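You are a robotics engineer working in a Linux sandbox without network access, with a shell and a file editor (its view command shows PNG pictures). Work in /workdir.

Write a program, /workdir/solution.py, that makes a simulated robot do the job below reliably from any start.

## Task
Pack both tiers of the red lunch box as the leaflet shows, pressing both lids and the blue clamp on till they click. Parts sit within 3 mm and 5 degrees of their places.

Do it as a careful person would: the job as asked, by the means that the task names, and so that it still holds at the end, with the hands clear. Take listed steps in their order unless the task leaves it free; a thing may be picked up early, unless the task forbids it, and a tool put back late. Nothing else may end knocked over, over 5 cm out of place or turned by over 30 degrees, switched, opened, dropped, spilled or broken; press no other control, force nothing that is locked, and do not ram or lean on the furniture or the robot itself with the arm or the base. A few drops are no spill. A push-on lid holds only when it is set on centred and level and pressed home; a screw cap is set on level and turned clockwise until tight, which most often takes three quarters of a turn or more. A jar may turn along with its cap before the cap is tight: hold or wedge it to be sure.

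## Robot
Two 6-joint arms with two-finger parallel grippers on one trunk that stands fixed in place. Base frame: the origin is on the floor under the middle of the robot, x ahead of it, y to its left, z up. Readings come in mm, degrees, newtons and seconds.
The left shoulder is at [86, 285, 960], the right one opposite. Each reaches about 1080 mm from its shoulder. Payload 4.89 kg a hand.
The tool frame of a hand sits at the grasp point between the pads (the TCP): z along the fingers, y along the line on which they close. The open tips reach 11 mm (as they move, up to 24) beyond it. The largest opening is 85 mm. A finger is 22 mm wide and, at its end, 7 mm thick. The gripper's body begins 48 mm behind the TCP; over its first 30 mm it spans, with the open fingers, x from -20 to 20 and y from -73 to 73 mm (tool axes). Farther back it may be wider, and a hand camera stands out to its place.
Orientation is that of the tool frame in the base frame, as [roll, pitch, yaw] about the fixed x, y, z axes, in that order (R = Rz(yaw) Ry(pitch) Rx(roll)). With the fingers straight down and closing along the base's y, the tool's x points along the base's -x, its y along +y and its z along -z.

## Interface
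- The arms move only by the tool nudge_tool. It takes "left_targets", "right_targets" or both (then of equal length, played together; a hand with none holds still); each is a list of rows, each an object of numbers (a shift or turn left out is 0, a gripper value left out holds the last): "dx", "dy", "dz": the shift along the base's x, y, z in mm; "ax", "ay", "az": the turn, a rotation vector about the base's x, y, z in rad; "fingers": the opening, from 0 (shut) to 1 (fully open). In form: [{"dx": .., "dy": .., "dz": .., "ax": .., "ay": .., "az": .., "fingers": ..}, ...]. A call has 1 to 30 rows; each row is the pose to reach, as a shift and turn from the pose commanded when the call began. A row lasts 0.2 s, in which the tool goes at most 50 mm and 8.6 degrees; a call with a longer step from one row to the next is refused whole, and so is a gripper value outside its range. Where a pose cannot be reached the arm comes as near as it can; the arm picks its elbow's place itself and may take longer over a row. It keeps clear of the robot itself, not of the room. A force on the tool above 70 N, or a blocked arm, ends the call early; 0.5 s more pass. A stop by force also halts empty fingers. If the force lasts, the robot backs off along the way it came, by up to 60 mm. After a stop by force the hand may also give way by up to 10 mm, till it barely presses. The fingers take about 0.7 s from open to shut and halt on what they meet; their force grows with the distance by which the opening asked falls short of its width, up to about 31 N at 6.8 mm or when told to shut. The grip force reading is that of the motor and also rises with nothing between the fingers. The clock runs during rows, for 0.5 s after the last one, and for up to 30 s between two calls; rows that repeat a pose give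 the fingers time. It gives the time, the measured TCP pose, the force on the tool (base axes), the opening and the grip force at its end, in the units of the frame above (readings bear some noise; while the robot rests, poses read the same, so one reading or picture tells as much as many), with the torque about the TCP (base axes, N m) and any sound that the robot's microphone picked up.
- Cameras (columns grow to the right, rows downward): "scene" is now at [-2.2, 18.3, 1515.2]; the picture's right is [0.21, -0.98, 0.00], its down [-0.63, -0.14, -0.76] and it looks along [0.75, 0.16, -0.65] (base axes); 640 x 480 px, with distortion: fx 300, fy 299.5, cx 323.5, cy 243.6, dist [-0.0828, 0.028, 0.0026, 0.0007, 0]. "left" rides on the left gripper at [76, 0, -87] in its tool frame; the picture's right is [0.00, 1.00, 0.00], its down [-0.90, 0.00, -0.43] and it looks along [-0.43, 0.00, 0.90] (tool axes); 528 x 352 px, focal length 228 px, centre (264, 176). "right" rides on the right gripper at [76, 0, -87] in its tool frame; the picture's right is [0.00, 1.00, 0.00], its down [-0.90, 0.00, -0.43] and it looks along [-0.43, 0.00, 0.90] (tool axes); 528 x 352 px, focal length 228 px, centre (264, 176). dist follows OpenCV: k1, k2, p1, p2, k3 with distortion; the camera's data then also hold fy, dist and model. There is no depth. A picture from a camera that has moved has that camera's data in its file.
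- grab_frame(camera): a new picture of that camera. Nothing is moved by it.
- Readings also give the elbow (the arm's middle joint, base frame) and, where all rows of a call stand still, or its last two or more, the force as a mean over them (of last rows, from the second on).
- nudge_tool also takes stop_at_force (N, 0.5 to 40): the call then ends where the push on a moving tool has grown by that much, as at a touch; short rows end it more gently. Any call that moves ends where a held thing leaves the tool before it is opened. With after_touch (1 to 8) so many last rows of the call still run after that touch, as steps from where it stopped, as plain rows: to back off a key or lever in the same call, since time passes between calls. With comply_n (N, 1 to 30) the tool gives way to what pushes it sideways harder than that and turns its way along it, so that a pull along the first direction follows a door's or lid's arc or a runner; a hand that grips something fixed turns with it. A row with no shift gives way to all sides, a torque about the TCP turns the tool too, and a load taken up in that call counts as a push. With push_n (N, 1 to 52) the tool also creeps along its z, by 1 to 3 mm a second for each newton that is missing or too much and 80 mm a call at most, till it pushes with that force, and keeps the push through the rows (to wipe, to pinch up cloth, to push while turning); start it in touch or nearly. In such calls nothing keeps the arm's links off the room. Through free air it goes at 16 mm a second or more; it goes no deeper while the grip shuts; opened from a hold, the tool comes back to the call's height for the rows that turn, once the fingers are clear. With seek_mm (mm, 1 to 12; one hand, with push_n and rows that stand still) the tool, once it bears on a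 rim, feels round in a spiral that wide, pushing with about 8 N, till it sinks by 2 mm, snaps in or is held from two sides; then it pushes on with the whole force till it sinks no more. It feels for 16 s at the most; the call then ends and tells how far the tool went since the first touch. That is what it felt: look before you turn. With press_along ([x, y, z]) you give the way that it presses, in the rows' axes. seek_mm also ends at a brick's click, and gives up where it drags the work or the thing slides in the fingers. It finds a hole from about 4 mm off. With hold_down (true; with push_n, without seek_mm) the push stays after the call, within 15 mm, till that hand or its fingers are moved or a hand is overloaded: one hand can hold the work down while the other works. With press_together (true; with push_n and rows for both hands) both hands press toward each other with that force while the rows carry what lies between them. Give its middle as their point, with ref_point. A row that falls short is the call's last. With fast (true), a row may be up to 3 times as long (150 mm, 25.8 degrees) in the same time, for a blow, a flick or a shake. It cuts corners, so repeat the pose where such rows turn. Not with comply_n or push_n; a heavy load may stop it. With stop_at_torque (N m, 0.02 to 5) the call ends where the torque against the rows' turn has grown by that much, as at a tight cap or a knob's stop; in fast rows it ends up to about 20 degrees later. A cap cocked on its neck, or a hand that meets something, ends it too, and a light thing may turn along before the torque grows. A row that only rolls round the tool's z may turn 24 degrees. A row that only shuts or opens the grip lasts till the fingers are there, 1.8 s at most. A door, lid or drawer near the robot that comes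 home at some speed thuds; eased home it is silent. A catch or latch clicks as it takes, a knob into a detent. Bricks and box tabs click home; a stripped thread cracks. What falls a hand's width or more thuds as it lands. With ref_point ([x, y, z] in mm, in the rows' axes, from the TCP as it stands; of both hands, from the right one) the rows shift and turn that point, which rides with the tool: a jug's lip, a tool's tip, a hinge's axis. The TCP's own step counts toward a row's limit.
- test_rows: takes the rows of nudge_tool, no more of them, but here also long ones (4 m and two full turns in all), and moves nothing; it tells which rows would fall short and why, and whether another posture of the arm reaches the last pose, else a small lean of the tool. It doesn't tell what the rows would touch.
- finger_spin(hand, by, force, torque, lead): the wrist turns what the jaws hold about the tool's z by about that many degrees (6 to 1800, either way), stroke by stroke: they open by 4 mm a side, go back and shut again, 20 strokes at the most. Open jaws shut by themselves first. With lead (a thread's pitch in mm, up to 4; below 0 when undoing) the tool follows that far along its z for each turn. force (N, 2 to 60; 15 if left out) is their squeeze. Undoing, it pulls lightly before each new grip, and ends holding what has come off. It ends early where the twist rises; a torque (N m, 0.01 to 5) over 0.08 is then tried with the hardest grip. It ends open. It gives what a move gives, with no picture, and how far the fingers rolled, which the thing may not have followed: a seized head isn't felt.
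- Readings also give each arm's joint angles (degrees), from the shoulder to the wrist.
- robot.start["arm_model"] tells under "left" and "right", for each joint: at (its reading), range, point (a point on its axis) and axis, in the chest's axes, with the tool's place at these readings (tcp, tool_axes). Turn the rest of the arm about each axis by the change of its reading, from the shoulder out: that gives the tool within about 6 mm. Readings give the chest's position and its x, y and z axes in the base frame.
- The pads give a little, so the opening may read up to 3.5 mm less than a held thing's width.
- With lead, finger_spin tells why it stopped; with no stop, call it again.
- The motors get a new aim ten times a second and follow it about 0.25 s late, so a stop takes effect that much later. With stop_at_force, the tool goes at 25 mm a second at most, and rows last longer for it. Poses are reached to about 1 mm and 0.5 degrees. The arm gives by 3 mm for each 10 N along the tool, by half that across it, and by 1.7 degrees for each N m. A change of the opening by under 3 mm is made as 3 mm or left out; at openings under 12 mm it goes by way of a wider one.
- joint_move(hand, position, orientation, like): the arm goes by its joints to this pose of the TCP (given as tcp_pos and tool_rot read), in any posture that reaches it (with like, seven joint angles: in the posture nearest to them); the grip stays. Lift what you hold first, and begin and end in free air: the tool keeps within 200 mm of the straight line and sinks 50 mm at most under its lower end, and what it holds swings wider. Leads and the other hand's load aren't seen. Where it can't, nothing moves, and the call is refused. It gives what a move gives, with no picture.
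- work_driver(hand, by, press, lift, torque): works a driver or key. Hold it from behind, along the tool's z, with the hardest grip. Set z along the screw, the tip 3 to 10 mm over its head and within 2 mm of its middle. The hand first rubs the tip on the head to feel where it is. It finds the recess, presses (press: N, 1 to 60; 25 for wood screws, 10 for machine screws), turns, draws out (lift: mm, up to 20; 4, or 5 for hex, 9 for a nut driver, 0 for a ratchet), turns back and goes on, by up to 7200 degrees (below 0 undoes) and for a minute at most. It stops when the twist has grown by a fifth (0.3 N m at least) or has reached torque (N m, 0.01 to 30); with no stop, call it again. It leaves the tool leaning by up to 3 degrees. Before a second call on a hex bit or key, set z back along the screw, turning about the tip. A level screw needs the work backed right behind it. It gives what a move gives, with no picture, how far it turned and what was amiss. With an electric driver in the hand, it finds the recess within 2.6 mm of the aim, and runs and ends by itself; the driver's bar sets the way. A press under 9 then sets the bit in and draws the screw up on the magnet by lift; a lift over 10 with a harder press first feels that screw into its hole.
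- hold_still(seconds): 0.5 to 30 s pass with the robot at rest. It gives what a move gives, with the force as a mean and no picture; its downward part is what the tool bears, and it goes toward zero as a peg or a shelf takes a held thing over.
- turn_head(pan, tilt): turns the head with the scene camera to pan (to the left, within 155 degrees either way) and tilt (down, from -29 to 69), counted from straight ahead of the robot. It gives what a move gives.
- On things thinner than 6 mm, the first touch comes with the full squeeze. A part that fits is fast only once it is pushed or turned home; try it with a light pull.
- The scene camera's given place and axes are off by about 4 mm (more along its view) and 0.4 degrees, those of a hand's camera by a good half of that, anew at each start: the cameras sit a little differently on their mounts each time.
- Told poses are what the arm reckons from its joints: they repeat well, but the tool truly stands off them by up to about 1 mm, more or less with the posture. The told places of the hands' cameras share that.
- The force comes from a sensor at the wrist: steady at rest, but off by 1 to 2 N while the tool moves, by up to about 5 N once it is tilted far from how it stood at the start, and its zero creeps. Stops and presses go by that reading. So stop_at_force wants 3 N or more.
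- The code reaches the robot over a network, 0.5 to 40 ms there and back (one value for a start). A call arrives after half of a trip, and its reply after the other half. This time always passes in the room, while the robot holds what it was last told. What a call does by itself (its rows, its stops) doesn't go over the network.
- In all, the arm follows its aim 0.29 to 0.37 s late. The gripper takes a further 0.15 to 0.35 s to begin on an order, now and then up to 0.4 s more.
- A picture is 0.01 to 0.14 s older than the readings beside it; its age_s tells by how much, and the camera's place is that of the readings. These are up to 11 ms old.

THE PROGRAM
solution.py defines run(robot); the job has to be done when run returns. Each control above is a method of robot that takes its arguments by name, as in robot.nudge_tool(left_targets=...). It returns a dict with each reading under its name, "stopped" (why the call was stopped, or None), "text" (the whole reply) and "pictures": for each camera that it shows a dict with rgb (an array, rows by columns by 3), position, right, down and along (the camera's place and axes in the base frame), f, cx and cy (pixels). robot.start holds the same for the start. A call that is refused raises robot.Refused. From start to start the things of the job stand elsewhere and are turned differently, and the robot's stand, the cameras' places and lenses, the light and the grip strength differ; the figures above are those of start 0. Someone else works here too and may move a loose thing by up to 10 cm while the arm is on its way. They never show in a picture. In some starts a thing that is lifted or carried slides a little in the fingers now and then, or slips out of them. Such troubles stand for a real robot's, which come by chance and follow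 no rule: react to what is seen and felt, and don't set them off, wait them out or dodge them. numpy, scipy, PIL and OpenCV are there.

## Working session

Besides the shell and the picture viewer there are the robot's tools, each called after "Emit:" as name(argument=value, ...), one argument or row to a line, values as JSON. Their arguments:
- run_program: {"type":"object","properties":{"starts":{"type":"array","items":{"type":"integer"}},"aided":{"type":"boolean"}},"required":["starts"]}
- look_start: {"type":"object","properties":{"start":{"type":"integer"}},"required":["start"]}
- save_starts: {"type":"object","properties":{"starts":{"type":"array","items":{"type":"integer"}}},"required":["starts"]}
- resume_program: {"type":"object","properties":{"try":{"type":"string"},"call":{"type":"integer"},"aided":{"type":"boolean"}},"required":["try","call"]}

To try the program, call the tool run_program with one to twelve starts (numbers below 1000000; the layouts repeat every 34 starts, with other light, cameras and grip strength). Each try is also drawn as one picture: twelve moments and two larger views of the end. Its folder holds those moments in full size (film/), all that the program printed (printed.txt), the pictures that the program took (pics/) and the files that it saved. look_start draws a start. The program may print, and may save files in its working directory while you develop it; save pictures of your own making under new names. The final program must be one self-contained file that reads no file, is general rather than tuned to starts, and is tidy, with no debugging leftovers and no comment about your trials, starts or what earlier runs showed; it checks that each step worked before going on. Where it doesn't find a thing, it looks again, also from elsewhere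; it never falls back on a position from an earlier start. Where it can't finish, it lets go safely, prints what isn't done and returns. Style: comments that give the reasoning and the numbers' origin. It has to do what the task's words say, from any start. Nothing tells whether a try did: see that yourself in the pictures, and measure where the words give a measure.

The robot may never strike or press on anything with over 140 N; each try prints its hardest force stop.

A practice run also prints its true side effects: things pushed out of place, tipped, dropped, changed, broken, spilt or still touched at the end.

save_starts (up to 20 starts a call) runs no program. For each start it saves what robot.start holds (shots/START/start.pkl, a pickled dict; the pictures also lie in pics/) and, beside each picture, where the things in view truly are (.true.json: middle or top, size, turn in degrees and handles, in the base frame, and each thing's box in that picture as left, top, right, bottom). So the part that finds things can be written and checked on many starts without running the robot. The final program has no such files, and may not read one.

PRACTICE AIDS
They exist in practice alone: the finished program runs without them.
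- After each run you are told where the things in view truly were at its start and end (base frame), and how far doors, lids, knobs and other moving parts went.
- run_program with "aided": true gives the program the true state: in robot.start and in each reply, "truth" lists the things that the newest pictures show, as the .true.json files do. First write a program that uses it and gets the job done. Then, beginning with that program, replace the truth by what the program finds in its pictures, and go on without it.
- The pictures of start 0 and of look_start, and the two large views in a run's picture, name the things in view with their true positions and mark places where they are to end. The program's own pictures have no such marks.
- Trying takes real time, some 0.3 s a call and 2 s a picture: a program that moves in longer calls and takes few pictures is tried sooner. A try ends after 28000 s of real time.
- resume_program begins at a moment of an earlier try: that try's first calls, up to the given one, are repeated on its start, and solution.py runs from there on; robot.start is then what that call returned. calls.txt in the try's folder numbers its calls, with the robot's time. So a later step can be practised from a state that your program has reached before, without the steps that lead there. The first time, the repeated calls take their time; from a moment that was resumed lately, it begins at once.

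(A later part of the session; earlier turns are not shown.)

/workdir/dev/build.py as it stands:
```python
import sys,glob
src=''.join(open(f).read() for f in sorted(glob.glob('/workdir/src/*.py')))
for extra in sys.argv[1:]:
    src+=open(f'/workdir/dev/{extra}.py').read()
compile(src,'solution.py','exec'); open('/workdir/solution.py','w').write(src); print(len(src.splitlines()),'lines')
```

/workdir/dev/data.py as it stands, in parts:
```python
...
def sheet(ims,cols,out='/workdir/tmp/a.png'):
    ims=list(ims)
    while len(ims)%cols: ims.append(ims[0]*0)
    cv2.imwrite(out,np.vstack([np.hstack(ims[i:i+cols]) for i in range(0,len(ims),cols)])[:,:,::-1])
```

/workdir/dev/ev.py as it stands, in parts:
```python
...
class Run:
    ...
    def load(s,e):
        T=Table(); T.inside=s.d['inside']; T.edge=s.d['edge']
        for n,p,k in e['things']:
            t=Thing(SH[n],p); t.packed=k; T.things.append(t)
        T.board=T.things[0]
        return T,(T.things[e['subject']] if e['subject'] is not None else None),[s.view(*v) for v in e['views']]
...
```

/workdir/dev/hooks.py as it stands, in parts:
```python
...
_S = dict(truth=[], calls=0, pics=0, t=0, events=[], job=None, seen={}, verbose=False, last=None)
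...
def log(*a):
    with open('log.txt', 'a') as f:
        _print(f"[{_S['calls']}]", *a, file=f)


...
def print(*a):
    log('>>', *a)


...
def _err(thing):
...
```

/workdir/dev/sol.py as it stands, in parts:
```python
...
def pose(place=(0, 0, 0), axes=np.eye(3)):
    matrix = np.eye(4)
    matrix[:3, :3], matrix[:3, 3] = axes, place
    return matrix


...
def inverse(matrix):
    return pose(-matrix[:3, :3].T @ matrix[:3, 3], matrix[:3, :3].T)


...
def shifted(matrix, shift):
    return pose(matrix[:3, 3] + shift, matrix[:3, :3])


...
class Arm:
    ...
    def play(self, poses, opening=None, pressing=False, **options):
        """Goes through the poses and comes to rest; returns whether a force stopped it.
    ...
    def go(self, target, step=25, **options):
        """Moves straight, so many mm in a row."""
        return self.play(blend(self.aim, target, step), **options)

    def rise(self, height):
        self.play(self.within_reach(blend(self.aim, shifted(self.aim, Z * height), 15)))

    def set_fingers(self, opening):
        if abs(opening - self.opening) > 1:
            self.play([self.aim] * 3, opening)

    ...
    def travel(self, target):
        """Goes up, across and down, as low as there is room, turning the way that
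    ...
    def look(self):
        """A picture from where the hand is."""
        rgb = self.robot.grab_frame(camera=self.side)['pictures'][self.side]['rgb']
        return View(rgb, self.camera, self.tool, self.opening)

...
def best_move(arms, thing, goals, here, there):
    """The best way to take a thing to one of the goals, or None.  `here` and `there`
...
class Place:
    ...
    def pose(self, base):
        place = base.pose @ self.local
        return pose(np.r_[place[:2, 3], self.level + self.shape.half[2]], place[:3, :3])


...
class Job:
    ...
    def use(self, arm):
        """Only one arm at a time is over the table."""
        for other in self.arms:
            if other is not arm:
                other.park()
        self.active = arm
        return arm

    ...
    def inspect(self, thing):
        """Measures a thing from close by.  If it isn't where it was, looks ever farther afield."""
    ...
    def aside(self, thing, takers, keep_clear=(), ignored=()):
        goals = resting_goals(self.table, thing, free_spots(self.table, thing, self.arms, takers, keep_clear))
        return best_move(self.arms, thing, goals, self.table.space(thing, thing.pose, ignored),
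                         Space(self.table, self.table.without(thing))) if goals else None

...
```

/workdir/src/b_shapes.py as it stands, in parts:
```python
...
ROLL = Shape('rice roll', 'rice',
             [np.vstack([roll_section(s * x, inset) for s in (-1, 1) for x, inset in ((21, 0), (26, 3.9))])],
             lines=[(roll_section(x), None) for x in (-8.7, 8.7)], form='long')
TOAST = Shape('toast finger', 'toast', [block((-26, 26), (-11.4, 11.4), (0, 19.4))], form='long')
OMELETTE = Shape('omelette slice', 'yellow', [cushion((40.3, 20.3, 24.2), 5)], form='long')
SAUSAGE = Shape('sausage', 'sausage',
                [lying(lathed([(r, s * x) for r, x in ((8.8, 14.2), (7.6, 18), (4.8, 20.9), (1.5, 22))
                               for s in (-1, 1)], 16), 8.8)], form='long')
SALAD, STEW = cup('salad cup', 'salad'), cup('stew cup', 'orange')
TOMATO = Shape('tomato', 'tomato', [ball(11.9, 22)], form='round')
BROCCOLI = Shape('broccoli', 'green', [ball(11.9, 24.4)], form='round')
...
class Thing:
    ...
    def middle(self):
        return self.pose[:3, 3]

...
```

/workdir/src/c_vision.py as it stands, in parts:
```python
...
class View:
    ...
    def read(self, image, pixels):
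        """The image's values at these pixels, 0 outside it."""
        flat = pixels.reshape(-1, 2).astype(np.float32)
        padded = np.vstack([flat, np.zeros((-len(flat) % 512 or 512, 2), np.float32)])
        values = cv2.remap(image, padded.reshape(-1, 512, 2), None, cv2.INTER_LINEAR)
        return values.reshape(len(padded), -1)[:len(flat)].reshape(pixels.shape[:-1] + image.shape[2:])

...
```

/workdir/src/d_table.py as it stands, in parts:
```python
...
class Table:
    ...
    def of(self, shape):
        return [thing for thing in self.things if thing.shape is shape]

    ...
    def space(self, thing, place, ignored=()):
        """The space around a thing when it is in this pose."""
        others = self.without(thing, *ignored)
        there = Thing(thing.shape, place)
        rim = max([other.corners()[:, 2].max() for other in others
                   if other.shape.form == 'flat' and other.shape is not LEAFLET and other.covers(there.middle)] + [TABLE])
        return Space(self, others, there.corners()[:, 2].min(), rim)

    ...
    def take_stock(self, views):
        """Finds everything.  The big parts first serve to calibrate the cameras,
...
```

```bash
cd /workdir; for s in 34 37; do echo $s; grep -v "locate\|stock" runs/014_start$s/log.txt | cut -c1-480; done
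```

```text
34
[69] GRIP rice roll right 52.0 ask 46.0
[72] >> Traceback (most recent call last):
  File "solution.py", line 2141, in _pack
    time.sleep(0.06); r = R.grab_frame(camera=S); s += f" ({r['time_s'] - t0:.1f})" + rd(r)
                                                            ~^^^^^^^^^^
KeyError: 'time_s'

[88] GRIP toast finger left 52.0 ask 50.0
[124] [1.5]50.7/2.6>50.7/2.8>50.7/2.6 [1.5]50.7/2.7>50.7/3.1>50.7/3.0 [1.4]50.7/2.8>50.7/2.9>50.7/2.9 [1.5]50.7/3.2>50.7/3.0>50.7/3.1 [1.4]50.7/3.0>50.7/2.5>50.7/2.6 [1.5]50.7/3.0>50.7/2.8>50.7/2.8 [1.4]50.7/2.6>50.7/2.4>50.7/3.0 [1.4]50.7/3.9>50.7/3.8>50.7/3.1 [1.4]50.7/2.9>50.7/2.7>50.7/3.1
[125] lifted 50.7 2.8 [-0.2 -0.1  0.9]
[126] [[689.0, 107.0, 746.0], [733.0, -66.0, 793.0]] [732.6 -66.6 751.7]
[137] GRIP omelette slice left 40.3 ask 34.8
[173] [1.5]35.7/2.4>35.7/2.4>35.7/2.2 [1.5]35.7/2.5>35.7/2.9>35.7/2.4 [1.5]35.4/2.8>35.4/2.6>35.4/2.6 [1.5]35.4/3.2>35.4/3.1>35.4/3.4 [1.5]35.4/2.4>35.4/3.1>35.4/2.6 [1.5]34.7/3.8>34.7/3.4>34.7/2.8 [1.5]35.4/9.7>34.3/0.1>34.7/0.7 [1.5]34.7/0.8>35.4/2.0>35.4/0.5 [1.5]33.3/1.5>33.3/0.9>33.3/1.1
[174] lifted 33.3 1.2 [ 0.8  0.1 -1.7]
[175] [[880.0, 139.0, 740.0], [587.0, -144.0, 782.0]] [ 587.7 -143.7  742.1]
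[189] GRIP sausage right 44.0 ask 42.0
[192] >> Traceback (most recent call last):
  File "solution.py", line 2141, in _pack
    time.sleep(0.06); r = R.grab_frame(camera=S); s += f" ({r['time_s'] - t0:.1f})" + rd(r)
                                                            ~^^^^^^^^^^
KeyError: 'time_s'

[205] GRIP tomato left 23.8 ask 21.2
[241] [1.5]30.9/0.0>20.7/0.0>20.7/0.1 [1.5]20.7/0.2>20.7/0.1>20.7/0.0 [1.5]20.7/0.1>20.7/0.1>20.7/0.0 [1.5]20.7/0.0>20.7/0.0>20.7/0.1 [1.5]20.7/0.0>20.7/0.1>20.7/0.0 [1.5]20.7/0.0>20.7/0.0>20.7/0.0 [1.5]20.7/0.1>20.7/0.2>20.7/0.0 [1.5]20.7/0.0>20.7/0.0>20.7/0.0 [1.5]20.7/0.2>20.7/0.0>20.7/0.0
[242] lifted 20.7 0.1 [-1.3  0.8  0.6]
[243] [[593.0, -211.0, 741.0], [710.0, -169.0, 753.0]] [ 592.7 -210.4  740.8]
[258] GRIP broccoli right 23.8 ask 21.2
[294] [1.5]22.4/4.1>22.4/4.6>22.4/4.1 [1.5]22.8/3.7>22.8/3.5>22.8/3.0 [1.5]22.8/3.6>22.8/3.2>22.8/3.2 [1.5]21.8/26.5>22.1/3.0>22.1/2.7 [1.5]20.4/25.0>21.8/2.1>21.8/2.6 [1.5]22.1/1.4>22.1/1.7>22.1/1.0 [1.5]21.8/2.1>21.8/2.1>21.8/1.7 [1.5]22.1/1.0>22.1/0.9>22.1/1.1 [1.5]21.8/2.0>21.8/1.6>21.8/2.1
[295] lifted 21.8 1.6 [-0.2 -0.3 -0.7]
[296] [[785.0, 62.0, 754.0]] [ 758.7 -183.6  754. ]
[309] GRIP salad cup left 45 ask 43.8
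[345] [1.5]45.2/29.1>45.2/2.9>53.7/0.1 [1.7]53.0/0.0>45.2/29.7>45.2/29.5 [1.5]45.2/29.4>45.2/15.5>45.2/29.6 [1.5]45.2/29.5>45.2/29.4>45.2/19.8 [1.5]47.3/0.1>45.2/29.7>45.2/3.6 [1.6]53.7/0.5>45.2/2.7>45.2/3.2 [1.5]48.3/0.1>45.2/3.9>45.2/1.7 [1.4]45.2/29.4>45.2/25.3>45.2/28.7 [1.4]45.2/3.4>45.2/3.0>45.2/2.8
[346] lifted 45.2 3.2 [-0.9 -0.3  1. ]
[347] [[916.0, 242.0, 784.0]] [917.1 242.3 743.5]
[350] >> The lunch box is packed and closed.
[351] END 625.3 pics 44 real 170 cpu 28
37
[68] GRIP rice roll right 52.0 ask 46.0
[71] >> Traceback (most recent call last):
  File "solution.py", line 2141, in _pack
    time.sleep(0.06); r = R.grab_frame(camera=S); s += f" ({r['time_s'] - t0:.1f})" + rd(r)
                                                            ~^^^^^^^^^^
KeyError: 'time_s'

[86] GRIP toast finger left 52.0 ask 50.0
[122] [1.5]50.8/2.8>50.8/2.2>50.8/2.0 [1.4]48.8/17.6>52.5/0.0>50.8/3.6 [1.5]50.8/2.9>50.8/3.4>50.8/2.6 [1.4]50.8/2.8>50.8/2.4>50.8/2.4 [1.4]50.5/3.7>50.5/3.5>50.5/3.4 [1.5]50.8/2.8>50.8/2.8>50.8/2.8 [1.5]50.8/2.5>50.8/2.1>50.8/2.4 [1.4]50.8/2.3>51.2/1.6>52.5/0.2 [1.5]50.8/2.3>50.8/2.9>50.8/2.5
[123] lifted 50.8 2.8 [ 0.3 -0.6 -0.6]
[124] [[622.0, -398.0, 752.0], [588.0, -130.0, 781.0]] [ 587.  -129.9  739.7]
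[137] GRIP omelette slice left 20.3 ask 14.8
[173] [1.5]12.5/13.3>14.8/0.7>14.8/1.3 [1.5]17.5/0.0>15.2/1.2>15.2/1.1 [1.4]14.8/1.5>14.8/0.7>14.8/1.3 [1.5]15.2/0.9>15.2/1.3>15.2/1.1 [1.5]14.8/0.6>14.8/1.2>14.8/0.9 [1.4]15.2/0.7>15.2/1.3>15.2/0.7 [1.5]14.8/1.0>14.8/1.3>14.8/0.8 [1.5]15.2/1.1>15.2/1.3>15.2/0.9 [1.4]14.5/0.3>14.8/1.2>14.5/1.1
[174] lifted 14.5 1.4 [-0.1  0.3 -0.4]
[175] [[657.0, -68.0, 782.0], [960.0, -208.0, 742.0]] [657.2 -67.8 742.1]
[188] GRIP sausage right 44.0 ask 42.0
[191] >> Traceback (most recent call last):
  File "solution.py", line 2141, in _pack
    time.sleep(0.06); r = R.grab_frame(camera=S); s += f" ({r['time_s'] - t0:.1f})" + rd(r)
                                                            ~^^^^^^^^^^
KeyError: 'time_s'

[202] GRIP tomato right 23.8 ask 21.2
[238] [1.4]22.5/2.3>22.5/2.6>22.5/2.6 [1.5]22.0/1.6>22.5/5.0>22.0/0.5 [1.5]20.5/0.0>22.0/0.5>22.0/0.9 [1.4]22.0/1.6>22.0/1.5>22.0/1.1 [1.5]21.5/2.6>21.5/2.0>21.5/2.3 [1.4]20.5/17.9>22.0/0.6>22.0/0.8 [1.4]21.5/1.5>21.5/0.8>21.5/1.3 [1.5]24.5/0.3>21.5/1.7>21.5/1.6 [1.4]21.5/1.1>21.5/1.4>21.5/1.8
[239] lifted 21.5 2.2 [-0.1 -0.4 -0.8]
[240] [[730.0, -489.0, 781.0], [810.0, -184.0, 753.0]] [ 729.5 -488.7  740.8]
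[253] GRIP broccoli right 23.8 ask 21.2
[289] [1.5]22.0/8.0>22.5/2.8>22.5/2.7 [1.6]21.5/20.5>22.5/3.1>22.5/2.6 [1.6]22.5/2.3>22.0/6.4>22.5/2.4 [1.5]22.0/3.9>28.0/1.4>22.5/2.3 [1.4]22.0/8.9>23.5/1.3>30.8/0.0 [1.5]22.0/4.1>23.2/1.2>22.5/2.9 [1.5]22.5/2.6>22.5/2.7>22.5/2.8 [1.4]21.5/16.8>22.5/3.2>22.0/2.8 [1.5]22.5/2.7>22.5/2.2>22.5/2.5
[290] lifted 22.5 2.6 [ 0.2 -0.5 -0.3]
[291] [[756.0, -169.0, 794.0]] [ 755.8 -168.5  754. ]
[305] GRIP salad cup left 45 ask 43.8
[341] [1.5]44.8/2.1>44.8/1.8>44.8/1.4 [1.4]44.8/1.7>44.8/1.9>44.8/2.3 [1.4]44.8/1.8>44.8/2.3>44.8/2.2 [1.5]44.8/2.2>44.8/1.8>44.8/1.9 [1.5]44.8/2.1>44.8/2.2>44.8/2.3 [1.4]44.8/2.4>44.8/1.9>44.8/2.1 [1.5]44.8/2.2>44.8/2.2>44.8/2.1 [1.5]44.8/2.2>44.8/1.6>44.8/2.0 [1.4]44.8/2.0>44.8/2.5>44.8/2.4
[342] lifted 44.8 1.5 [-0.7  0.2 -0.4]
[343] [[652.0, -16.0, 784.0]] [651.6 -15.3 743.5]
[346] >> The lunch box is packed and closed.
[347] END 604.6 pics 44 real 169 cpu 29
```

```bash
cd /workdir/dev; cat > exp3.py <<'EOF'


def _pack(job):
    arm = job.arms[0]; R = arm.robot; S = arm.side
    r = R.grab_frame(camera=S); log(list(r), r['text'][:300])
    r = R.test_rows(left_targets=[dict(dz=1)]); log(list(r), r['text'][:300])
    pan, tilt = R.start['head pan, tilt']
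    for i in range(2):
        r = R.turn_head(pan=pan, tilt=tilt); log(r['time_s'], list(r['pictures']))
    for rows in ([dict(dz=1)], [dict(dz=-1, fingers=.5)], [dict(dz=5, fingers=.4)], [dict(dz=-20, fingers=.3)], [dict(fingers=.4)], [dict(fingers=.4)], [dict(dz=20, fingers=1)], [dict(dz=-20, fingers=.2)], [dict(fingers=1), dict(fingers=.9), dict(fingers=.8)]):
        t = _S['t']; r = R.nudge_tool(left_targets=rows); s = f"{rows} {r['time_s'] - t:.2f} {r['left_width']} {r['left_grasp_force']}"
        for i in range(3):
            r = R.hold_still(seconds=.5); s += f" | {r['time_s'] - t:.1f} {r['left_width']} {r['left_grasp_force']}"
        log(s)
    log(r['text'])
    raise SystemError
Job.pack = _pack
EOF
python build.py hooks exp3; cat > e4.py <<'EOF'
from ev import *
r=Run('014_start34')
ims=[cv2.imread(r.files[n])[:,:,::-1] for n in r.files if n in (243,126)]
sheet(ims,2)
EOF
python e4.py; grep -n "locate tomato" ../runs/014_start34/log.txt
```

```text
2139 lines
28:[200]   locate tomato r15 True at [ 592.7 -210.4  740.8] s0.53 moved 0.5 err [-0.3  0.6 -0.2] yaw 0.0 tilt 0/0 
```

Emit:
run_program(
  starts=[34],
  aided=true,
)

```text
start 34: the program ran to its end; ended at 43 s after 40 calls; force stops 0; side effects: none; picture: runs/015_start34/film.png
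truly, at the start (base frame, mm): lunch box middle [755.0, 228.0, 753.0], turned -175.0 degrees; box divider middle [579.0, 204.0, 747.0], turned -176.0 degrees; side dish tier middle [723.0, 380.0, 753.0], turned -1.0 degrees; rice roll middle [730.0, -286.0, 745.0], turned -9.0 degrees; rice roll middle [951.0, 115.0, 745.0], turned 38.0 degrees; rice roll middle [885.0, -261.0, 745.0], turned 135.0 degrees; sesame toast finger middle [689.0, 107.0, 746.0], turned 60.0 degrees; sesame toast finger middle [732.0, -66.0, 752.0], turned -127.0 degrees; salad cup middle [916.0, 242.0, 743.0], turned -135.0 degrees; stew cup middle [675.0, 9.0, 755.0], turned -78.0 degrees; omelette slice middle [880.0, 139.0, 740.0], turned 11.0 degrees; omelette slice middle [587.0, -143.0, 742.0], turned 82.0 degrees; small sausage middle [854.0, -108.0, 751.0], turned 169.0 degrees; small sausage middle [987.0, -218.0, 739.0], turned 43.0 degrees; cherry tomato middle [593.0, -211.0, 741.0], turned -22.0 degrees; cherry tomato middle [710.0, -169.0, 753.0], turned -171.0 degrees
truly, at the end (base frame, mm): lunch box middle [755.0, 228.0, 753.0], turned -175.0 degrees; box divider middle [579.0, 204.0, 747.0], turned -176.0 degrees; side dish tier middle [723.0, 380.0, 753.0], turned -1.0 degrees; rice roll middle [730.0, -286.0, 745.0], turned -9.0 degrees; rice roll middle [951.0, 115.0, 745.0], turned 38.0 degrees; rice roll middle [885.0, -261.0, 745.0], turned 135.0 degrees; sesame toast finger middle [689.0, 107.0, 746.0], turned 60.0 degrees; sesame toast finger middle [732.0, -66.0, 752.0], turned -127.0 degrees; salad cup middle [916.0, 242.0, 743.0], turned -135.0 degrees; stew cup middle [675.0, 9.0, 755.0], turned -78.0 degrees; omelette slice middle [880.0, 139.0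, 740.0], turned 11.0 degrees; omelette slice middle [587.0, -143.0, 742.0], turned 82.0 degrees; small sausage middle [854.0, -108.0, 751.0], turned 169.0 degrees; small sausage middle [987.0, -218.0, 739.0], turned 43.0 degrees; cherry tomato middle [593.0, -211.0, 741.0], turned -22.0 degrees; cherry tomato middle [710.0, -169.0, 753.0], turned -171.0 degrees
Traceback (most recent call last):
  File "solution.py", line 2114, in run
    _run(_Robot(robot))
    ~~~~^^^^^^^^^^^^^^^
  File "solution.py", line 1941, in run
    job.pack()
    ~~~~~~~~^^
  File "solution.py", line 2138, in _pack
    raise SystemError
SystemError
```

```bash
cd /workdir; cut -c1-400 runs/015_start34/log.txt | head -40
```

```text
[1] ['stopped', 'text', 'taken', 'truth', 'pictures'] taken
[2] ['stopped', 'text', 'every row is in reach', 'truth', 'pictures'] every row is in reach
[3] 1.1 []
[4] 2.1 []
[8] [{'dz': 1}] 0.90 85.3 0.1 | 1.9 85.3 0.0 | 2.9 85.3 0.1 | 3.9 85.3 0.1
[12] [{'dz': -1, 'fingers': 0.5}] 1.50 42.5 0.1 | 2.5 42.5 0.0 | 3.6 42.5 0.1 | 4.6 42.5 0.2
[16] [{'dz': 5, 'fingers': 0.4}] 1.50 34.3 0.0 | 2.5 34.3 0.0 | 3.5 34.3 0.1 | 4.6 34.3 0.0
[20] [{'dz': -20, 'fingers': 0.3}] 1.40 25.2 0.0 | 2.5 25.2 0.2 | 3.5 25.2 0.1 | 4.5 25.2 0.0
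[24] [{'fingers': 0.4}] 1.30 34.3 0.1 | 2.3 34.3 0.1 | 3.4 34.3 0.0 | 4.4 34.3 0.0
[28] [{'fingers': 0.4}] 0.80 34.3 0.1 | 1.9 34.3 0.0 | 2.9 34.3 0.1 | 3.9 34.3 0.1
[32] [{'dz': 20, 'fingers': 1}] 1.50 84.7 0.0 | 2.5 84.7 0.0 | 3.6 84.7 0.0 | 4.6 84.7 0.0
[36] [{'dz': -20, 'fingers': 0.2}] 1.50 17.3 0.1 | 2.5 17.3 0.1 | 3.5 17.3 0.0 | 4.6 17.3 0.1
[40] [{'fingers': 1}, {'fingers': 0.9}, {'fingers': 0.8}] 2.60 68.3 0.1 | 3.7 68.3 0.0 | 4.7 68.3 0.0 | 5.7 68.3 0.2
[40] time_s: 42.9
left_tcp_pos: [494.7, 389.4, 997.3]
left_tool_rot: [180.0, 0.1, 180.0]
left_contact_force: [0.1, -0.1, 0.1]
left_mean force: [0.12, -0.02, 0.26]
left_ft_torque: [0.03, 0.01, 0.03]
left_width: 68.3
left_grasp_force: 0.2
left_joint angles: [-13.9, -6.9, 0.0, 118.2, 111.4, 90.0, -13.9]
left_elbow: [12.1, 401.0, 1381.9]
right_tcp_pos: [569.0, -177.6, 1004.0]
right_tool_rot: [-180.0, 0.0, 180.0]
right_contact_force: [-0.2, 0.0, 0.4]
right_mean force: [-0.09, 0.08, 0.36]
right_ft_torque: [-0.02, -0.03, 0.01]
right_width: 85.3
right_grasp_force: 0.0
right_joint angles: [11.7, 10.6, 0.0, 99.0, 109.6, 90.0, 11.7]
right_elbow: [135.0, -397.1, 1378.0]
chest position: [-0.1, -0.1, 960.0]
chest axes: [[1.0, 0.0, 0.0], [0.0, 1.0, 0.0], [0.0, 0.0, 1.0]]
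head pan, tilt: [6.4, 43.5]
[40] >> Traceback (most recent call last):
  File "solution.py", line 2114, in run
    _run(_Robot(robot))
    ~~~~^^^^^^^^^^^^^^^
  File "solution.py", line 1941, in run
```

View /workdir/tmp/a.png

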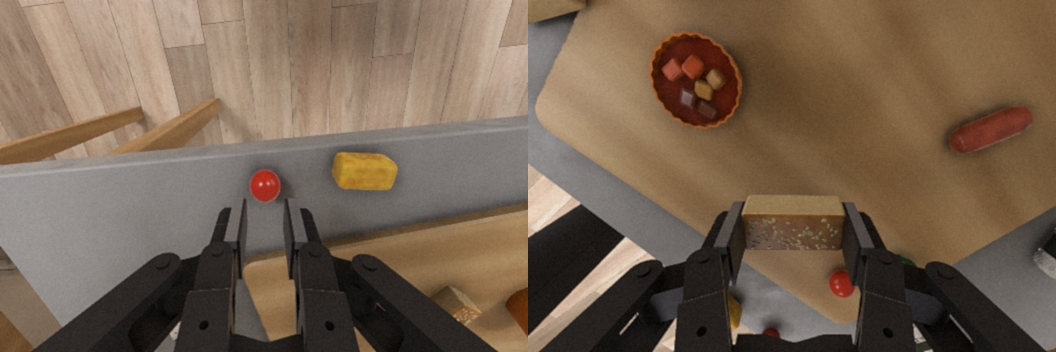

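```bash
cd /workdir/dev; cat > exp4.py <<'EOF'


def _pack(job):
    job.take_stock(); T = job.table; films = {}
    for shape, give in ((BROCCOLI, 2.6), (SALAD, 1.2)):
        thing = min(T.of(shape), key=lambda t: t.tilt + t.middle[0] / 50); job.inspect(thing)
        move = job.aside(thing, job.arms); arm, grip = job.use(move.arm), move.grip
        tool = move.start @ grip.tool; w = grip.width; R = arm.robot; S = arm.side
        arm.set_fingers(w + 8); arm.travel(tool @ pose(Z * -35)); arm.go(tool, 5, stop_at_force=6)
        log('GRIP', shape.name, arm.side, w, 'ask', w - give, (arm.tool - tool)[:3, 3])
        def rd(r): arm.read(r); return f"{arm.opening}/{r[S + '_grasp_force']}{'!' if r['stopped'] else ''}"
        def film(name):
            films[name] = []
            for i in range(40):
                time.sleep(0.06); films[name].append(R.grab_frame(camera=S)['pictures'][S]['rgb'][225:228].mean(0))
            log(' '.join(rd(R.hold_still(seconds=0.5)) + f"[{arm.force[2]}]" for i in range(12)))
        arm.play([arm.aim], w - give); film(shape.name + ' down')
        try: arm.rise(30)
        except Mishap: pass
        film(shape.name + ' up'); arm.go(tool); arm.set_fingers(w + 10); arm.rise(40)
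    cv2.imwrite('film4.png', np.vstack([np.vstack([np.repeat(np.array(f), 4, 0), np.full((6, 528, 3), 255)]) for f in films.values()])[:, 150:378, ::-1].astype(np.uint8))
Job.pack = _pack
EOF
python build.py hooks exp4; python - <<'EOF'
import json,sys
sys.path.insert(0,'.')
from ev import *
r=Run('014_start34'); print(open(r.files[243][:-3]+'json').read()[:400].replace('\n','').replace(' ',''))
EOF
```

```text
2144 lines
{"position":[517.9,-202.6,886.8],"right":[0.1043,0.9945,-0.0021],"down":[0.8987,-0.0934,0.4286],"along":[0.426,-0.0466,-0.9035],"f":228.0,"cx":264.0,"cy":176.0,"age_s":0.022}
```

Emit:
run_program(
  starts=[34,37],
  aided=true,
)

```text
start 34: the program ran to its end; ended at 264 s after 297 calls; force stops 0; side effects: none; picture: runs/016_start34/film.png
truly, at the start (base frame, mm): lunch box middle [755.0, 228.0, 753.0], turned -175.0 degrees; box divider middle [579.0, 204.0, 747.0], turned -176.0 degrees; side dish tier middle [723.0, 380.0, 753.0], turned -1.0 degrees; rice roll middle [730.0, -286.0, 745.0], turned -9.0 degrees; rice roll middle [951.0, 115.0, 745.0], turned 38.0 degrees; rice roll middle [885.0, -261.0, 745.0], turned 135.0 degrees; sesame toast finger middle [689.0, 107.0, 746.0], turned 60.0 degrees; sesame toast finger middle [732.0, -66.0, 752.0], turned -127.0 degrees; salad cup middle [916.0, 242.0, 743.0], turned -135.0 degrees; stew cup middle [675.0, 9.0, 755.0], turned -78.0 degrees; omelette slice middle [880.0, 139.0, 740.0], turned 11.0 degrees; omelette slice middle [587.0, -143.0, 742.0], turned 82.0 degrees; small sausage middle [854.0, -108.0, 751.0], turned 169.0 degrees; small sausage middle [987.0, -218.0, 739.0], turned 43.0 degrees; cherry tomato middle [593.0, -211.0, 741.0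], turned -22.0 degrees; cherry tomato middle [710.0, -169.0, 753.0], turned -171.0 degrees
truly, at the end (base frame, mm): lunch box middle [755.0, 228.0, 753.0], turned -175.0 degrees; box divider middle [579.0, 204.0, 747.0], turned -176.0 degrees; side dish tier middle [723.0, 380.0, 753.0], turned -1.0 degrees; rice roll middle [730.0, -286.0, 745.0], turned -9.0 degrees; rice roll middle [951.0, 115.0, 745.0], turned 38.0 degrees; rice roll middle [885.0, -261.0, 745.0], turned 135.0 degrees; sesame toast finger middle [689.0, 107.0, 746.0], turned 60.0 degrees; sesame toast finger middle [732.0, -66.0, 752.0], turned -127.0 degrees; salad cup middle [916.0, 242.0, 743.0], turned -135.0 degrees; stew cup middle [675.0, 9.0, 755.0], turned -78.0 degrees; omelette slice middle [880.0, 139.0, 740.0], turned 11.0 degrees; omelette slice middle [587.0, -143.0, 742.0], turned 82.0 degrees; small sausage middle [854.0, -108.0, 751.0], turned 169.0 degrees; small sausage middle [987.0, -218.0, 739.0], turned 43.0 degrees; cherry tomato middle [593.0, -211.0, 741.0], turned -22.0 degrees; cherry tomato middle [777.0, -113.0, 753.0], turned 180.0 degrees
[296] >> The lunch box is packed and closed.

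start 37: the program ran to its end; ended at 257 s after 296 calls; force stops 0; side effects: none; picture: runs/016_start37/film.png
truly, at the start (base frame, mm): lunch box middle [815.0, -17.0, 753.0], turned -90.0 degrees; box divider middle [705.0, 67.0, 747.0], turned 172.0 degrees; side dish tier middle [690.0, 208.0, 753.0], turned 3.0 degrees; rice roll middle [965.0, -326.0, 745.0], turned -10.0 degrees; rice roll middle [650.0, -510.0, 745.0], turned 69.0 degrees; rice roll middle [865.0, -177.0, 757.0], turned 164.0 degrees; sesame toast finger middle [622.0, -398.0, 752.0], turned -177.0 degrees; sesame toast finger middle [587.0, -130.0, 740.0], turned -20.0 degrees; salad cup middle [596.0, -28.0, 743.0], turned -144.0 degrees; stew cup middle [847.0, -297.0, 755.0], turned 38.0 degrees; omelette slice middle [657.0, -68.0, 742.0], turned 83.0 degrees; omelette slice middle [960.0, -208.0, 742.0], turned -18.0 degrees; small sausage middle [890.0, -407.0, 751.0], turned -1.0 degrees; small sausage middle [757.0, -299.0, 751.0], turned -29.0 degrees; cherry tomato middle [730.0, -489.0, 741.0], turned -133.0 degrees; cherry tomato middle [810.0, -184.0, 753.0], turned 150.0 degrees
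truly, at the end (base frame, mm): lunch box middle [815.0, -17.0, 753.0], turned -90.0 degrees; box divider middle [705.0, 67.0, 747.0], turned 172.0 degrees; side dish tier middle [690.0, 208.0, 753.0], turned 3.0 degrees; rice roll middle [965.0, -326.0, 745.0], turned -10.0 degrees; rice roll middle [650.0, -510.0, 745.0], turned 69.0 degrees; rice roll middle [865.0, -177.0, 757.0], turned 164.0 degrees; sesame toast finger middle [622.0, -398.0, 752.0], turned -177.0 degrees; sesame toast finger middle [587.0, -130.0, 740.0], turned -20.0 degrees; salad cup middle [596.0, -27.0, 743.0], turned -144.0 degrees; stew cup middle [847.0, -297.0, 755.0], turned 38.0 degrees; omelette slice middle [657.0, -68.0, 742.0], turned 83.0 degrees; omelette slice middle [960.0, -208.0, 742.0], turned -18.0 degrees; small sausage middle [890.0, -407.0, 751.0], turned -1.0 degrees; small sausage middle [757.0, -299.0, 751.0], turned -29.0 degrees; cherry tomato middle [730.0, -489.0, 741.0], turned -133.0 degrees; cherry tomato middle [810.0, -184.0, 753.0], turned 150.0 degrees
[295] >> The lunch box is packed and closed.
```

```bash
cd /workdir; for s in 34 37; do grep -v "locate\|stock" runs/016_start$s/log.txt | cut -c1-300; done; python -c "
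import cv2,numpy as np
cv2.imwrite('tmp/a.png',cv2.resize(np.hstack([cv2.imread(f'runs/016_start{s}/film4.png') for s in (34,37)]),None,fx=2.5,fy=1.2))"
```

```text
[68] GRIP broccoli right 23.8 ask 21.2 [-0.2 -0.   0.2]
[121] 22.8/3.3[1.5] 22.8/2.9[1.5] 22.8/3.4[1.4] 22.8/3.2[1.2] 22.8/2.9[1.5] 22.8/3.2[1.4] 22.8/3.5[1.5] 22.8/3.1[1.5] 22.8/3.4[1.4] 22.8/2.4[1.5] 22.8/2.9[1.6] 22.8/2.8[1.4]
[174] 22.8/3.9[0.3] 22.8/3.2[0.3] 22.8/3.2[0.6] 22.8/2.9[0.3] 22.8/3.1[0.5] 22.8/3.2[0.4] 22.8/3.3[0.2] 22.8/3.5[0.3] 22.8/2.3[0.5] 22.8/3.5[0.4] 22.8/2.9[0.6] 22.8/3.2[0.4]
[187] GRIP salad cup left 45 ask 43.8 [0.1 0.2 0.2]
[188]    ! None stopped in row 2 (left hand): the held thing left the tool; the commanded pose is now the measured one
[240] 45.2/3.1[0.4] 45.2/3.1[0.2] 45.2/3.4[0.4] 45.2/2.9[0.0] 45.2/3.1[0.5] 45.2/3.5[0.4] 45.2/3.5[0.4] 45.2/3.0[0.1] 45.2/2.9[0.3] 45.2/3.6[0.2] 45.2/2.8[0.2] 45.2/3.1[0.3]
[293] 45.2/3.0[-0.4] 45.2/3.0[-0.7] 45.2/3.4[-0.4] 45.2/3.1[-0.7] 45.2/3.3[-0.5] 45.2/2.9[-0.7] 45.2/3.1[-0.6] 45.2/3.1[-0.5] 45.2/3.0[-0.7] 45.2/2.4[-0.6] 45.2/2.4[-0.7] 45.2/2.9[-0.7]
[296] >> The lunch box is packed and closed.
[297] END 264.4 pics 185 real 113 cpu 17
[67] GRIP broccoli right 23.8 ask 21.2 [-0.2 -0.5  1. ]
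[120] 22.5/2.8[-0.1] 22.5/3.0[-0.1] 22.5/2.9[0.1] 22.5/2.5[0.0] 22.5/2.4[0.3] 22.5/3.2[0.1] 22.5/2.5[0.2] 22.5/2.7[0.0] 22.5/3.0[-0.1] 22.5/2.9[0.0] 22.5/2.5[-0.1] 22.5/3.6[-0.2]
[173] 22.5/4.4[-0.4] 22.5/4.8[-0.6] 22.5/5.0[-0.9] 22.5/4.9[-0.3] 22.5/3.9[-0.2] 22.5/4.3[-0.4] 22.5/4.8[-0.4] 22.5/4.6[-0.4] 22.5/4.5[-0.7] 22.5/4.5[-0.3] 22.5/4.3[-0.3] 22.5/4.3[-0.3]
[186] GRIP salad cup left 45 ask 43.8 [ 0.2  0.3 -0.5]
[239] 44.5/1.4[0.5] 44.5/1.0[0.5] 44.5/1.1[0.7] 44.5/1.1[0.6] 44.5/1.6[0.8] 44.5/1.0[1.0] 44.5/0.5[0.9] 44.5/2.0[0.7] 44.5/1.2[0.5] 44.5/1.3[0.5] 44.5/1.2[0.5] 44.5/1.4[0.9]
[292] 44.5/1.2[-0.3] 44.5/1.2[-0.3] 44.5/0.9[-0.3] 44.5/0.9[-0.2] 44.5/1.1[-0.3] 44.5/1.5[-0.2] 44.5/1.1[-0.4] 44.5/1.5[-0.4] 44.5/1.1[-0.2] 44.5/1.1[-0.2] 44.5/0.7[-0.3] 44.5/1.5[-0.4]
[295] >> The lunch box is packed and closed.
[296] END 257.1 pics 185 real 112 cpu 17
```

View /workdir/tmp/a.png

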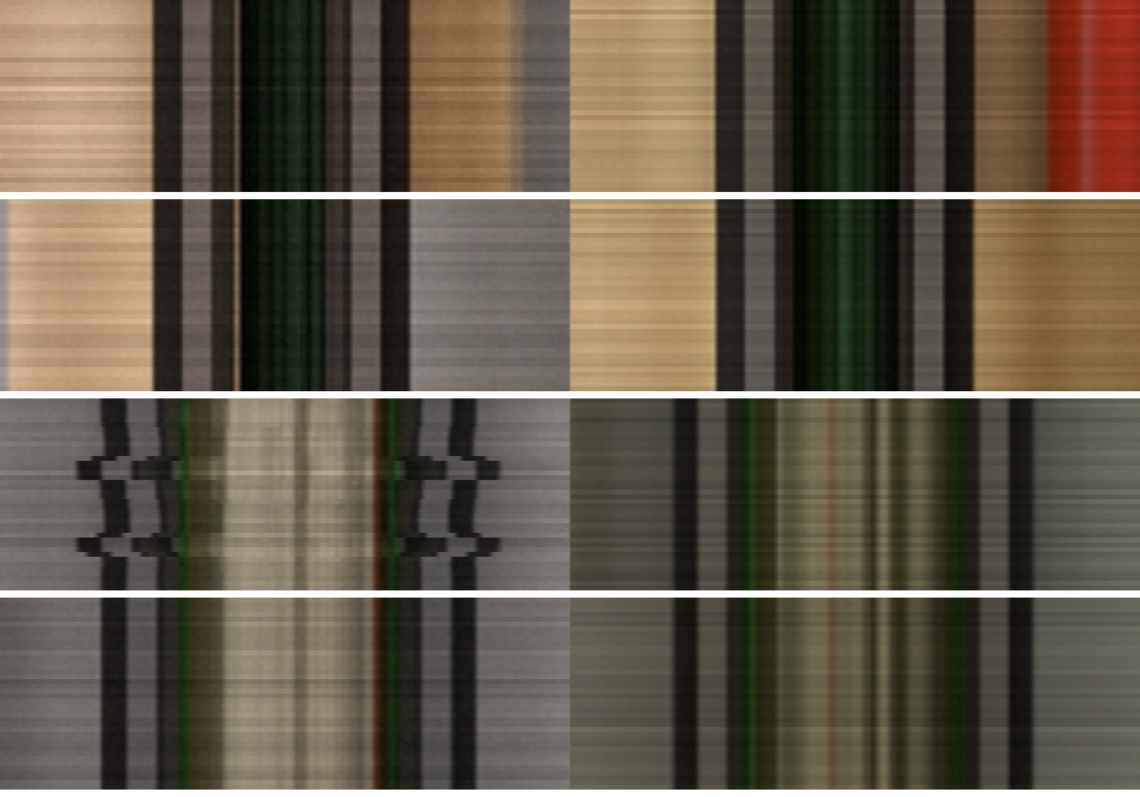

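```bash
cd /workdir/dev; cat > exp5.py <<'EOF'


def _pack(job):
    job.take_stock(); T = job.table; films = []
    for shape, gives, which in ((SAUSAGE, (1, 1.5, 2, 2.5, 3, 3.5), 0), (ROLL, (2, 3, 4, 5, 6, 7), 0), (OMELETTE, (2, 3, 4, 5, 6, 7), 0)):
        thing = sorted(T.of(shape), key=lambda t: t.tilt + t.middle[0] / 50)[which]; job.inspect(thing)
        move = job.aside(thing, job.arms); arm, grip = job.use(move.arm), move.grip
        tool = move.start @ grip.tool; w = grip.width; R = arm.robot; S = arm.side
        arm.set_fingers(w + 20); arm.travel(tool @ pose(Z * -35)); arm.go(tool, 5, stop_at_force=6)
        log('GRIP', shape.name, arm.side, w, (arm.tool - tool)[:3, 3])
        def rd(r): arm.read(r); return f"{arm.opening}/{r[S + '_grasp_force']}{'!' if r['stopped'] else ''}"
        for give in gives:
            for rep in range(2):
                arm.play([arm.aim], w + (20, 5)[rep]); t0 = _S['t']
                r = R.nudge_tool(**{S + '_targets': [dict(dz=(.3, -.3)[rep], fingers=(w - give - 0.4) / 85)]}, fast=True); s = f"{w - give:.1f} [{r['time_s'] - t0:.1f}]" + rd(r); t0 = _S['t']
                f = []
                for i in range(22):
                    time.sleep(0.06); f.append(R.grab_frame(camera=S)['pictures'][S]['rgb'][225:245].mean(0))
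                films.append((shape.name, w, give, rep, np.array(f))); r = R.hold_still(seconds=0.5)
                log(s, f"[{r['time_s'] - t0:.1f}]", rd(r))
        arm.set_fingers(w + 10); arm.rise(40)
    pickle.dump(films, open('films.pkl', 'wb'))
Job.pack = _pack
EOF
python build.py hooks exp5
```

```text
2145 lines
```

Emit:
run_program(
  starts=[37],
  aided=true,
)

```text
start 37: the program ran to its end; ended at 450 s after 1008 calls; force stops 0; side effects: bx egg broken; picture: runs/017_start37/film.png
truly, at the start (base frame, mm): lunch box middle [815.0, -17.0, 753.0], turned -90.0 degrees; box divider middle [705.0, 67.0, 747.0], turned 172.0 degrees; side dish tier middle [690.0, 208.0, 753.0], turned 3.0 degrees; rice roll middle [965.0, -326.0, 745.0], turned -10.0 degrees; rice roll middle [650.0, -510.0, 745.0], turned 69.0 degrees; rice roll middle [865.0, -177.0, 757.0], turned 164.0 degrees; sesame toast finger middle [622.0, -398.0, 752.0], turned -177.0 degrees; sesame toast finger middle [587.0, -130.0, 740.0], turned -20.0 degrees; salad cup middle [596.0, -28.0, 743.0], turned -144.0 degrees; stew cup middle [847.0, -297.0, 755.0], turned 38.0 degrees; omelette slice middle [657.0, -68.0, 742.0], turned 83.0 degrees; omelette slice middle [960.0, -208.0, 742.0], turned -18.0 degrees; small sausage middle [890.0, -407.0, 751.0], turned -1.0 degrees; small sausage middle [757.0, -299.0, 751.0], turned -29.0 degrees; cherry tomato middle [730.0, -489.0, 741.0], turned -133.0 degrees; cherry tomato middle [810.0, -184.0, 753.0], turned 150.0 degrees
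truly, at the end (base frame, mm): lunch box middle [815.0, -17.0, 753.0], turned -90.0 degrees; box divider middle [705.0, 67.0, 747.0], turned 172.0 degrees; side dish tier middle [690.0, 208.0, 753.0], turned 3.0 degrees; rice roll middle [965.0, -326.0, 745.0], turned -10.0 degrees; rice roll middle [608.0, -556.0, 745.0], turned 63.0 degrees; rice roll middle [865.0, -177.0, 757.0], turned 164.0 degrees; sesame toast finger middle [622.0, -398.0, 752.0], turned -177.0 degrees; sesame toast finger middle [587.0, -130.0, 740.0], turned -20.0 degrees; salad cup middle [596.0, -28.0, 743.0], turned -144.0 degrees; stew cup middle [847.0, -297.0, 755.0], turned 38.0 degrees; omelette slice middle [657.0, -69.0, 742.0], turned 84.0 degrees; omelette slice middle [960.0, -208.0, 742.0], turned -18.0 degrees; small sausage middle [890.0, -407.0, 751.0], turned -1.0 degrees; small sausage middle [757.0, -299.0, 751.0], turned -29.0 degrees; cherry tomato middle [730.0, -489.0, 741.0], turned -133.0 degrees; cherry tomato middle [810.0, -184.0, 753.0], turned 150.0 degrees
[1006] >> The lunch box is packed and closed.
```

```bash
cd /workdir; grep -v "locate\|stock" runs/017_start37/log.txt | cut -d' ' -f2- | cut -c1-100 | paste - - ; python -c "
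import cv2,numpy as np,pickle
F=pickle.load(open('runs/017_start37/films.pkl','rb'))
cols=[np.vstack([np.vstack([np.repeat(f[4],3,0),np.full((4,528,3),255)]) for f in F[k:k+12]])[:,290:370] for k in (0,12,24)]
cv2.imwrite('tmp/a.png',cv2.resize((255*(np.hstack(cols)/255)**.6).astype(np.uint8)[:,:,::-1],None,fx=4,fy=1))"
```

```text
GRIP sausage right 44.0 [ 0.1 -0.3 -0.2]	43.0 [1.2]43.5/1.3 [2.9] 43.5/1.6
43.0 [1.2]43.5/1.8 [2.9] 43.5/1.6	   ! None stopped in row 1 (right hand): the held thing left the tool; the commanded pose is now the
42.5 [2.2]45.2/0.1! [2.8] 43.2/2.5	   ! None stopped in row 1 (right hand): the held thing left the tool; the commanded pose is now the
42.5 [1.9]45.2/1.6! [2.9] 43.2/2.5	42.0 [1.6]42.8/4.6 [2.9] 42.8/4.8
42.0 [1.3]43.2/3.2 [2.8] 43.2/3.1	41.5 [1.4]43.2/4.0 [2.9] 43.2/4.0
41.5 [2.1]42.8/4.4 [2.8] 42.8/4.3	41.0 [1.8]42.8/6.0 [2.9] 42.8/5.8
41.0 [1.3]42.5/6.4 [2.8] 42.5/6.5	40.5 [1.5]42.5/6.8 [2.8] 42.5/6.3
40.5 [1.0]42.5/7.6 [2.9] 42.5/7.5	>> The rice roll is not where it was; looking for it.
GRIP rice roll right 52.0 [ 0.  -0.4  0.4]	50.0 [1.2]49.2/0.9 [2.9] 49.2/1.4
50.0 [1.1]49.5/1.2 [2.8] 49.2/0.7	49.0 [1.5]47.5/1.6 [2.8] 47.5/1.9
49.0 [1.2]49.2/1.3 [2.9] 49.2/1.7	   ! None stopped in row 1 (right hand): the held thing left the tool; the commanded pose is now the
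48.0 [2.2]50.0/1.2! [2.8] 47.2/2.2	48.0 [1.4]46.8/2.6 [2.9] 46.8/2.6
47.0 [1.4]45.5/2.3 [2.9] 45.5/2.6	47.0 [1.5]46.0/2.7 [2.8] 46.0/2.4
46.0 [1.4]44.8/3.2 [2.9] 44.8/3.9	46.0 [1.2]44.5/3.7 [2.9] 44.5/3.8
45.0 [1.7]45.5/3.1 [2.8] 45.5/2.9	45.0 [1.5]44.0/4.3 [2.8] 44.0/5.1
GRIP omelette slice left 40.3 [ 0.  -0.1  0.2]	   ! None stopped in row 1 (left hand): the held thing left the tool; the commanded pose is now the 
38.3 [2.0]38.5/0.6! [2.8] 38.5/0.7	   ! None stopped in row 1 (left hand): the held thing left the tool; the commanded pose is now the 
38.3 [1.7]38.5/0.0! [2.9] 38.5/0.6	37.3 [1.3]37.2/1.1 [2.8] 37.2/0.8
   ! None stopped in row 1 (left hand): the held thing left the tool; the commanded pose is now the 	37.3 [1.8]37.5/0.4! [2.9] 38.0/0.0
36.3 [1.2]36.5/2.1 [2.9] 36.5/1.4	36.3 [1.5]36.0/2.0 [2.8] 36.0/1.7
   ! None stopped in row 1 (left hand): the held thing left the tool; the commanded pose is now the 	35.3 [1.7]36.0/0.5! [2.8] 35.5/0.7
35.3 [1.2]35.2/1.3 [2.9] 35.2/1.3	   ! None stopped in row 1 (left hand): the held thing left the tool; the commanded pose is now the 
34.3 [2.1]35.2/1.3! [2.9] 34.5/1.3	   ! None stopped in row 1 (left hand): the held thing left the tool; the commanded pose is now the 
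34.3 [1.9]34.8/1.0! [2.8] 34.5/0.9	   ! None stopped in row 1 (left hand): the held thing left the tool; the commanded pose is now the 
33.3 [2.2]34.0/1.1! [2.9] 33.5/1.6	33.3 [1.3]33.2/1.2 [2.8] 33.2/1.3
>> The lunch box is packed and closed.	END 450.2 pics 825 real 306 cpu 26
```

View /workdir/tmp/a.png

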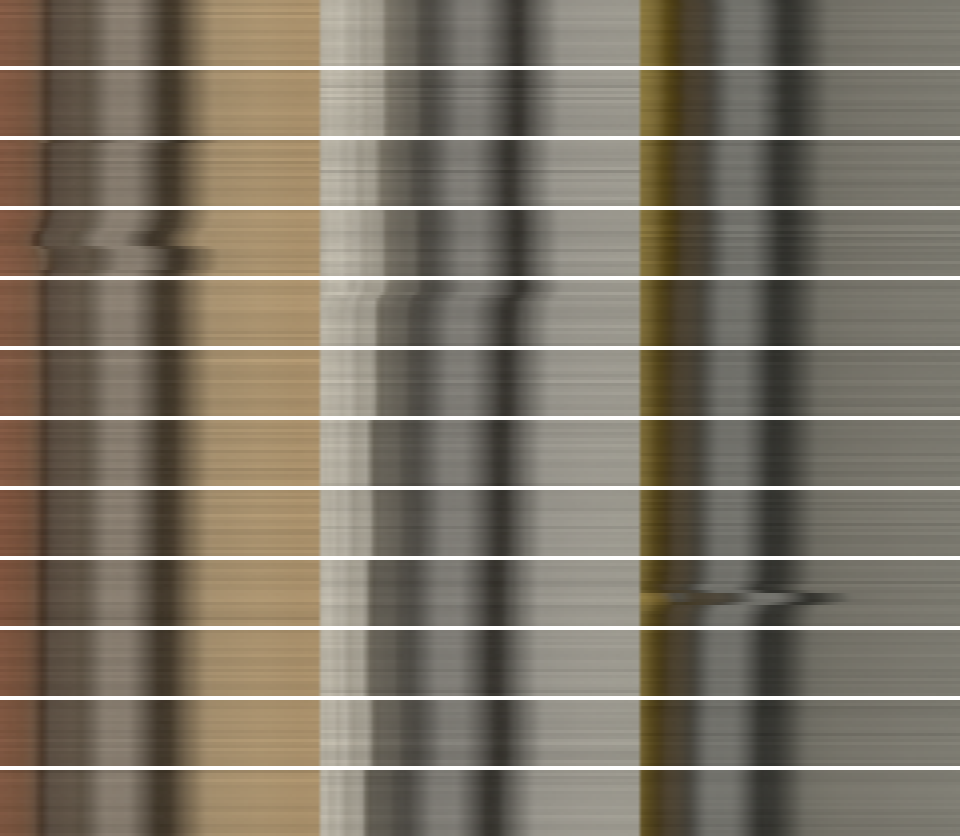

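```bash
cd /workdir/dev; cat > exp6.py <<'EOF'
PLAN = ((OMELETTE, (2.5, 3.5)), (ROLL, (3, 4.2, 10)), (TOMATO, (1.4, 4)), (TOAST, (1.2, 3.2)))


def _pack(job):
    job.take_stock(); T = job.table
    for shape, gives in PLAN:
      for thing, give in zip(sorted(T.of(shape), key=lambda t: t.middle[1]), gives):
       try:
        job.inspect(thing)
        move = best_move(job.arms, thing, [(thing.pose, 0)], T.space(thing, thing.pose), T.space(thing, thing.pose)); arm, grip = job.use(move.arm), move.grip
        tool = move.start @ grip.tool; w = grip.width; R = arm.robot; S = arm.side
        arm.set_fingers(w + 8); arm.travel(tool @ pose(Z * -35)); arm.go(tool, 5, stop_at_force=6)
        out = []
        for k in range(12):
            arm.play([arm.aim], w + 7); t0 = _S['t']; n = 0
            while n < 6:
                arm.play([arm.aim] * 10, w - give)
                if not _S['last']['stopped']: break
                n += 1
            out.append(f"{arm.opening - w + give:+.1f}/{_S['last'][S + '_grasp_force']}{'!' * n}")
        log('GRIP', shape.name, S, w, give, ' '.join(out))
        up = shifted(tool, Z * 60)
        try:
            arm.rise(60); arm.go(shifted(up, X * -60), 40); arm.go(up, 40)
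        except Mishap: pass
        before = thing.pose; thing.pose = arm.tool @ inverse(grip.tool); arm.look(); log('    lifted', arm.opening, _err(thing)); thing.pose = before
        arm.go(tool); arm.set_fingers(w + 10); arm.rise(40)
       except Exception as e: print(repr(e)); arm.set_fingers(w + 10); arm.rise(40)
Job.pack = _pack
EOF
python build.py hooks exp6
```

```text
2151 lines
```

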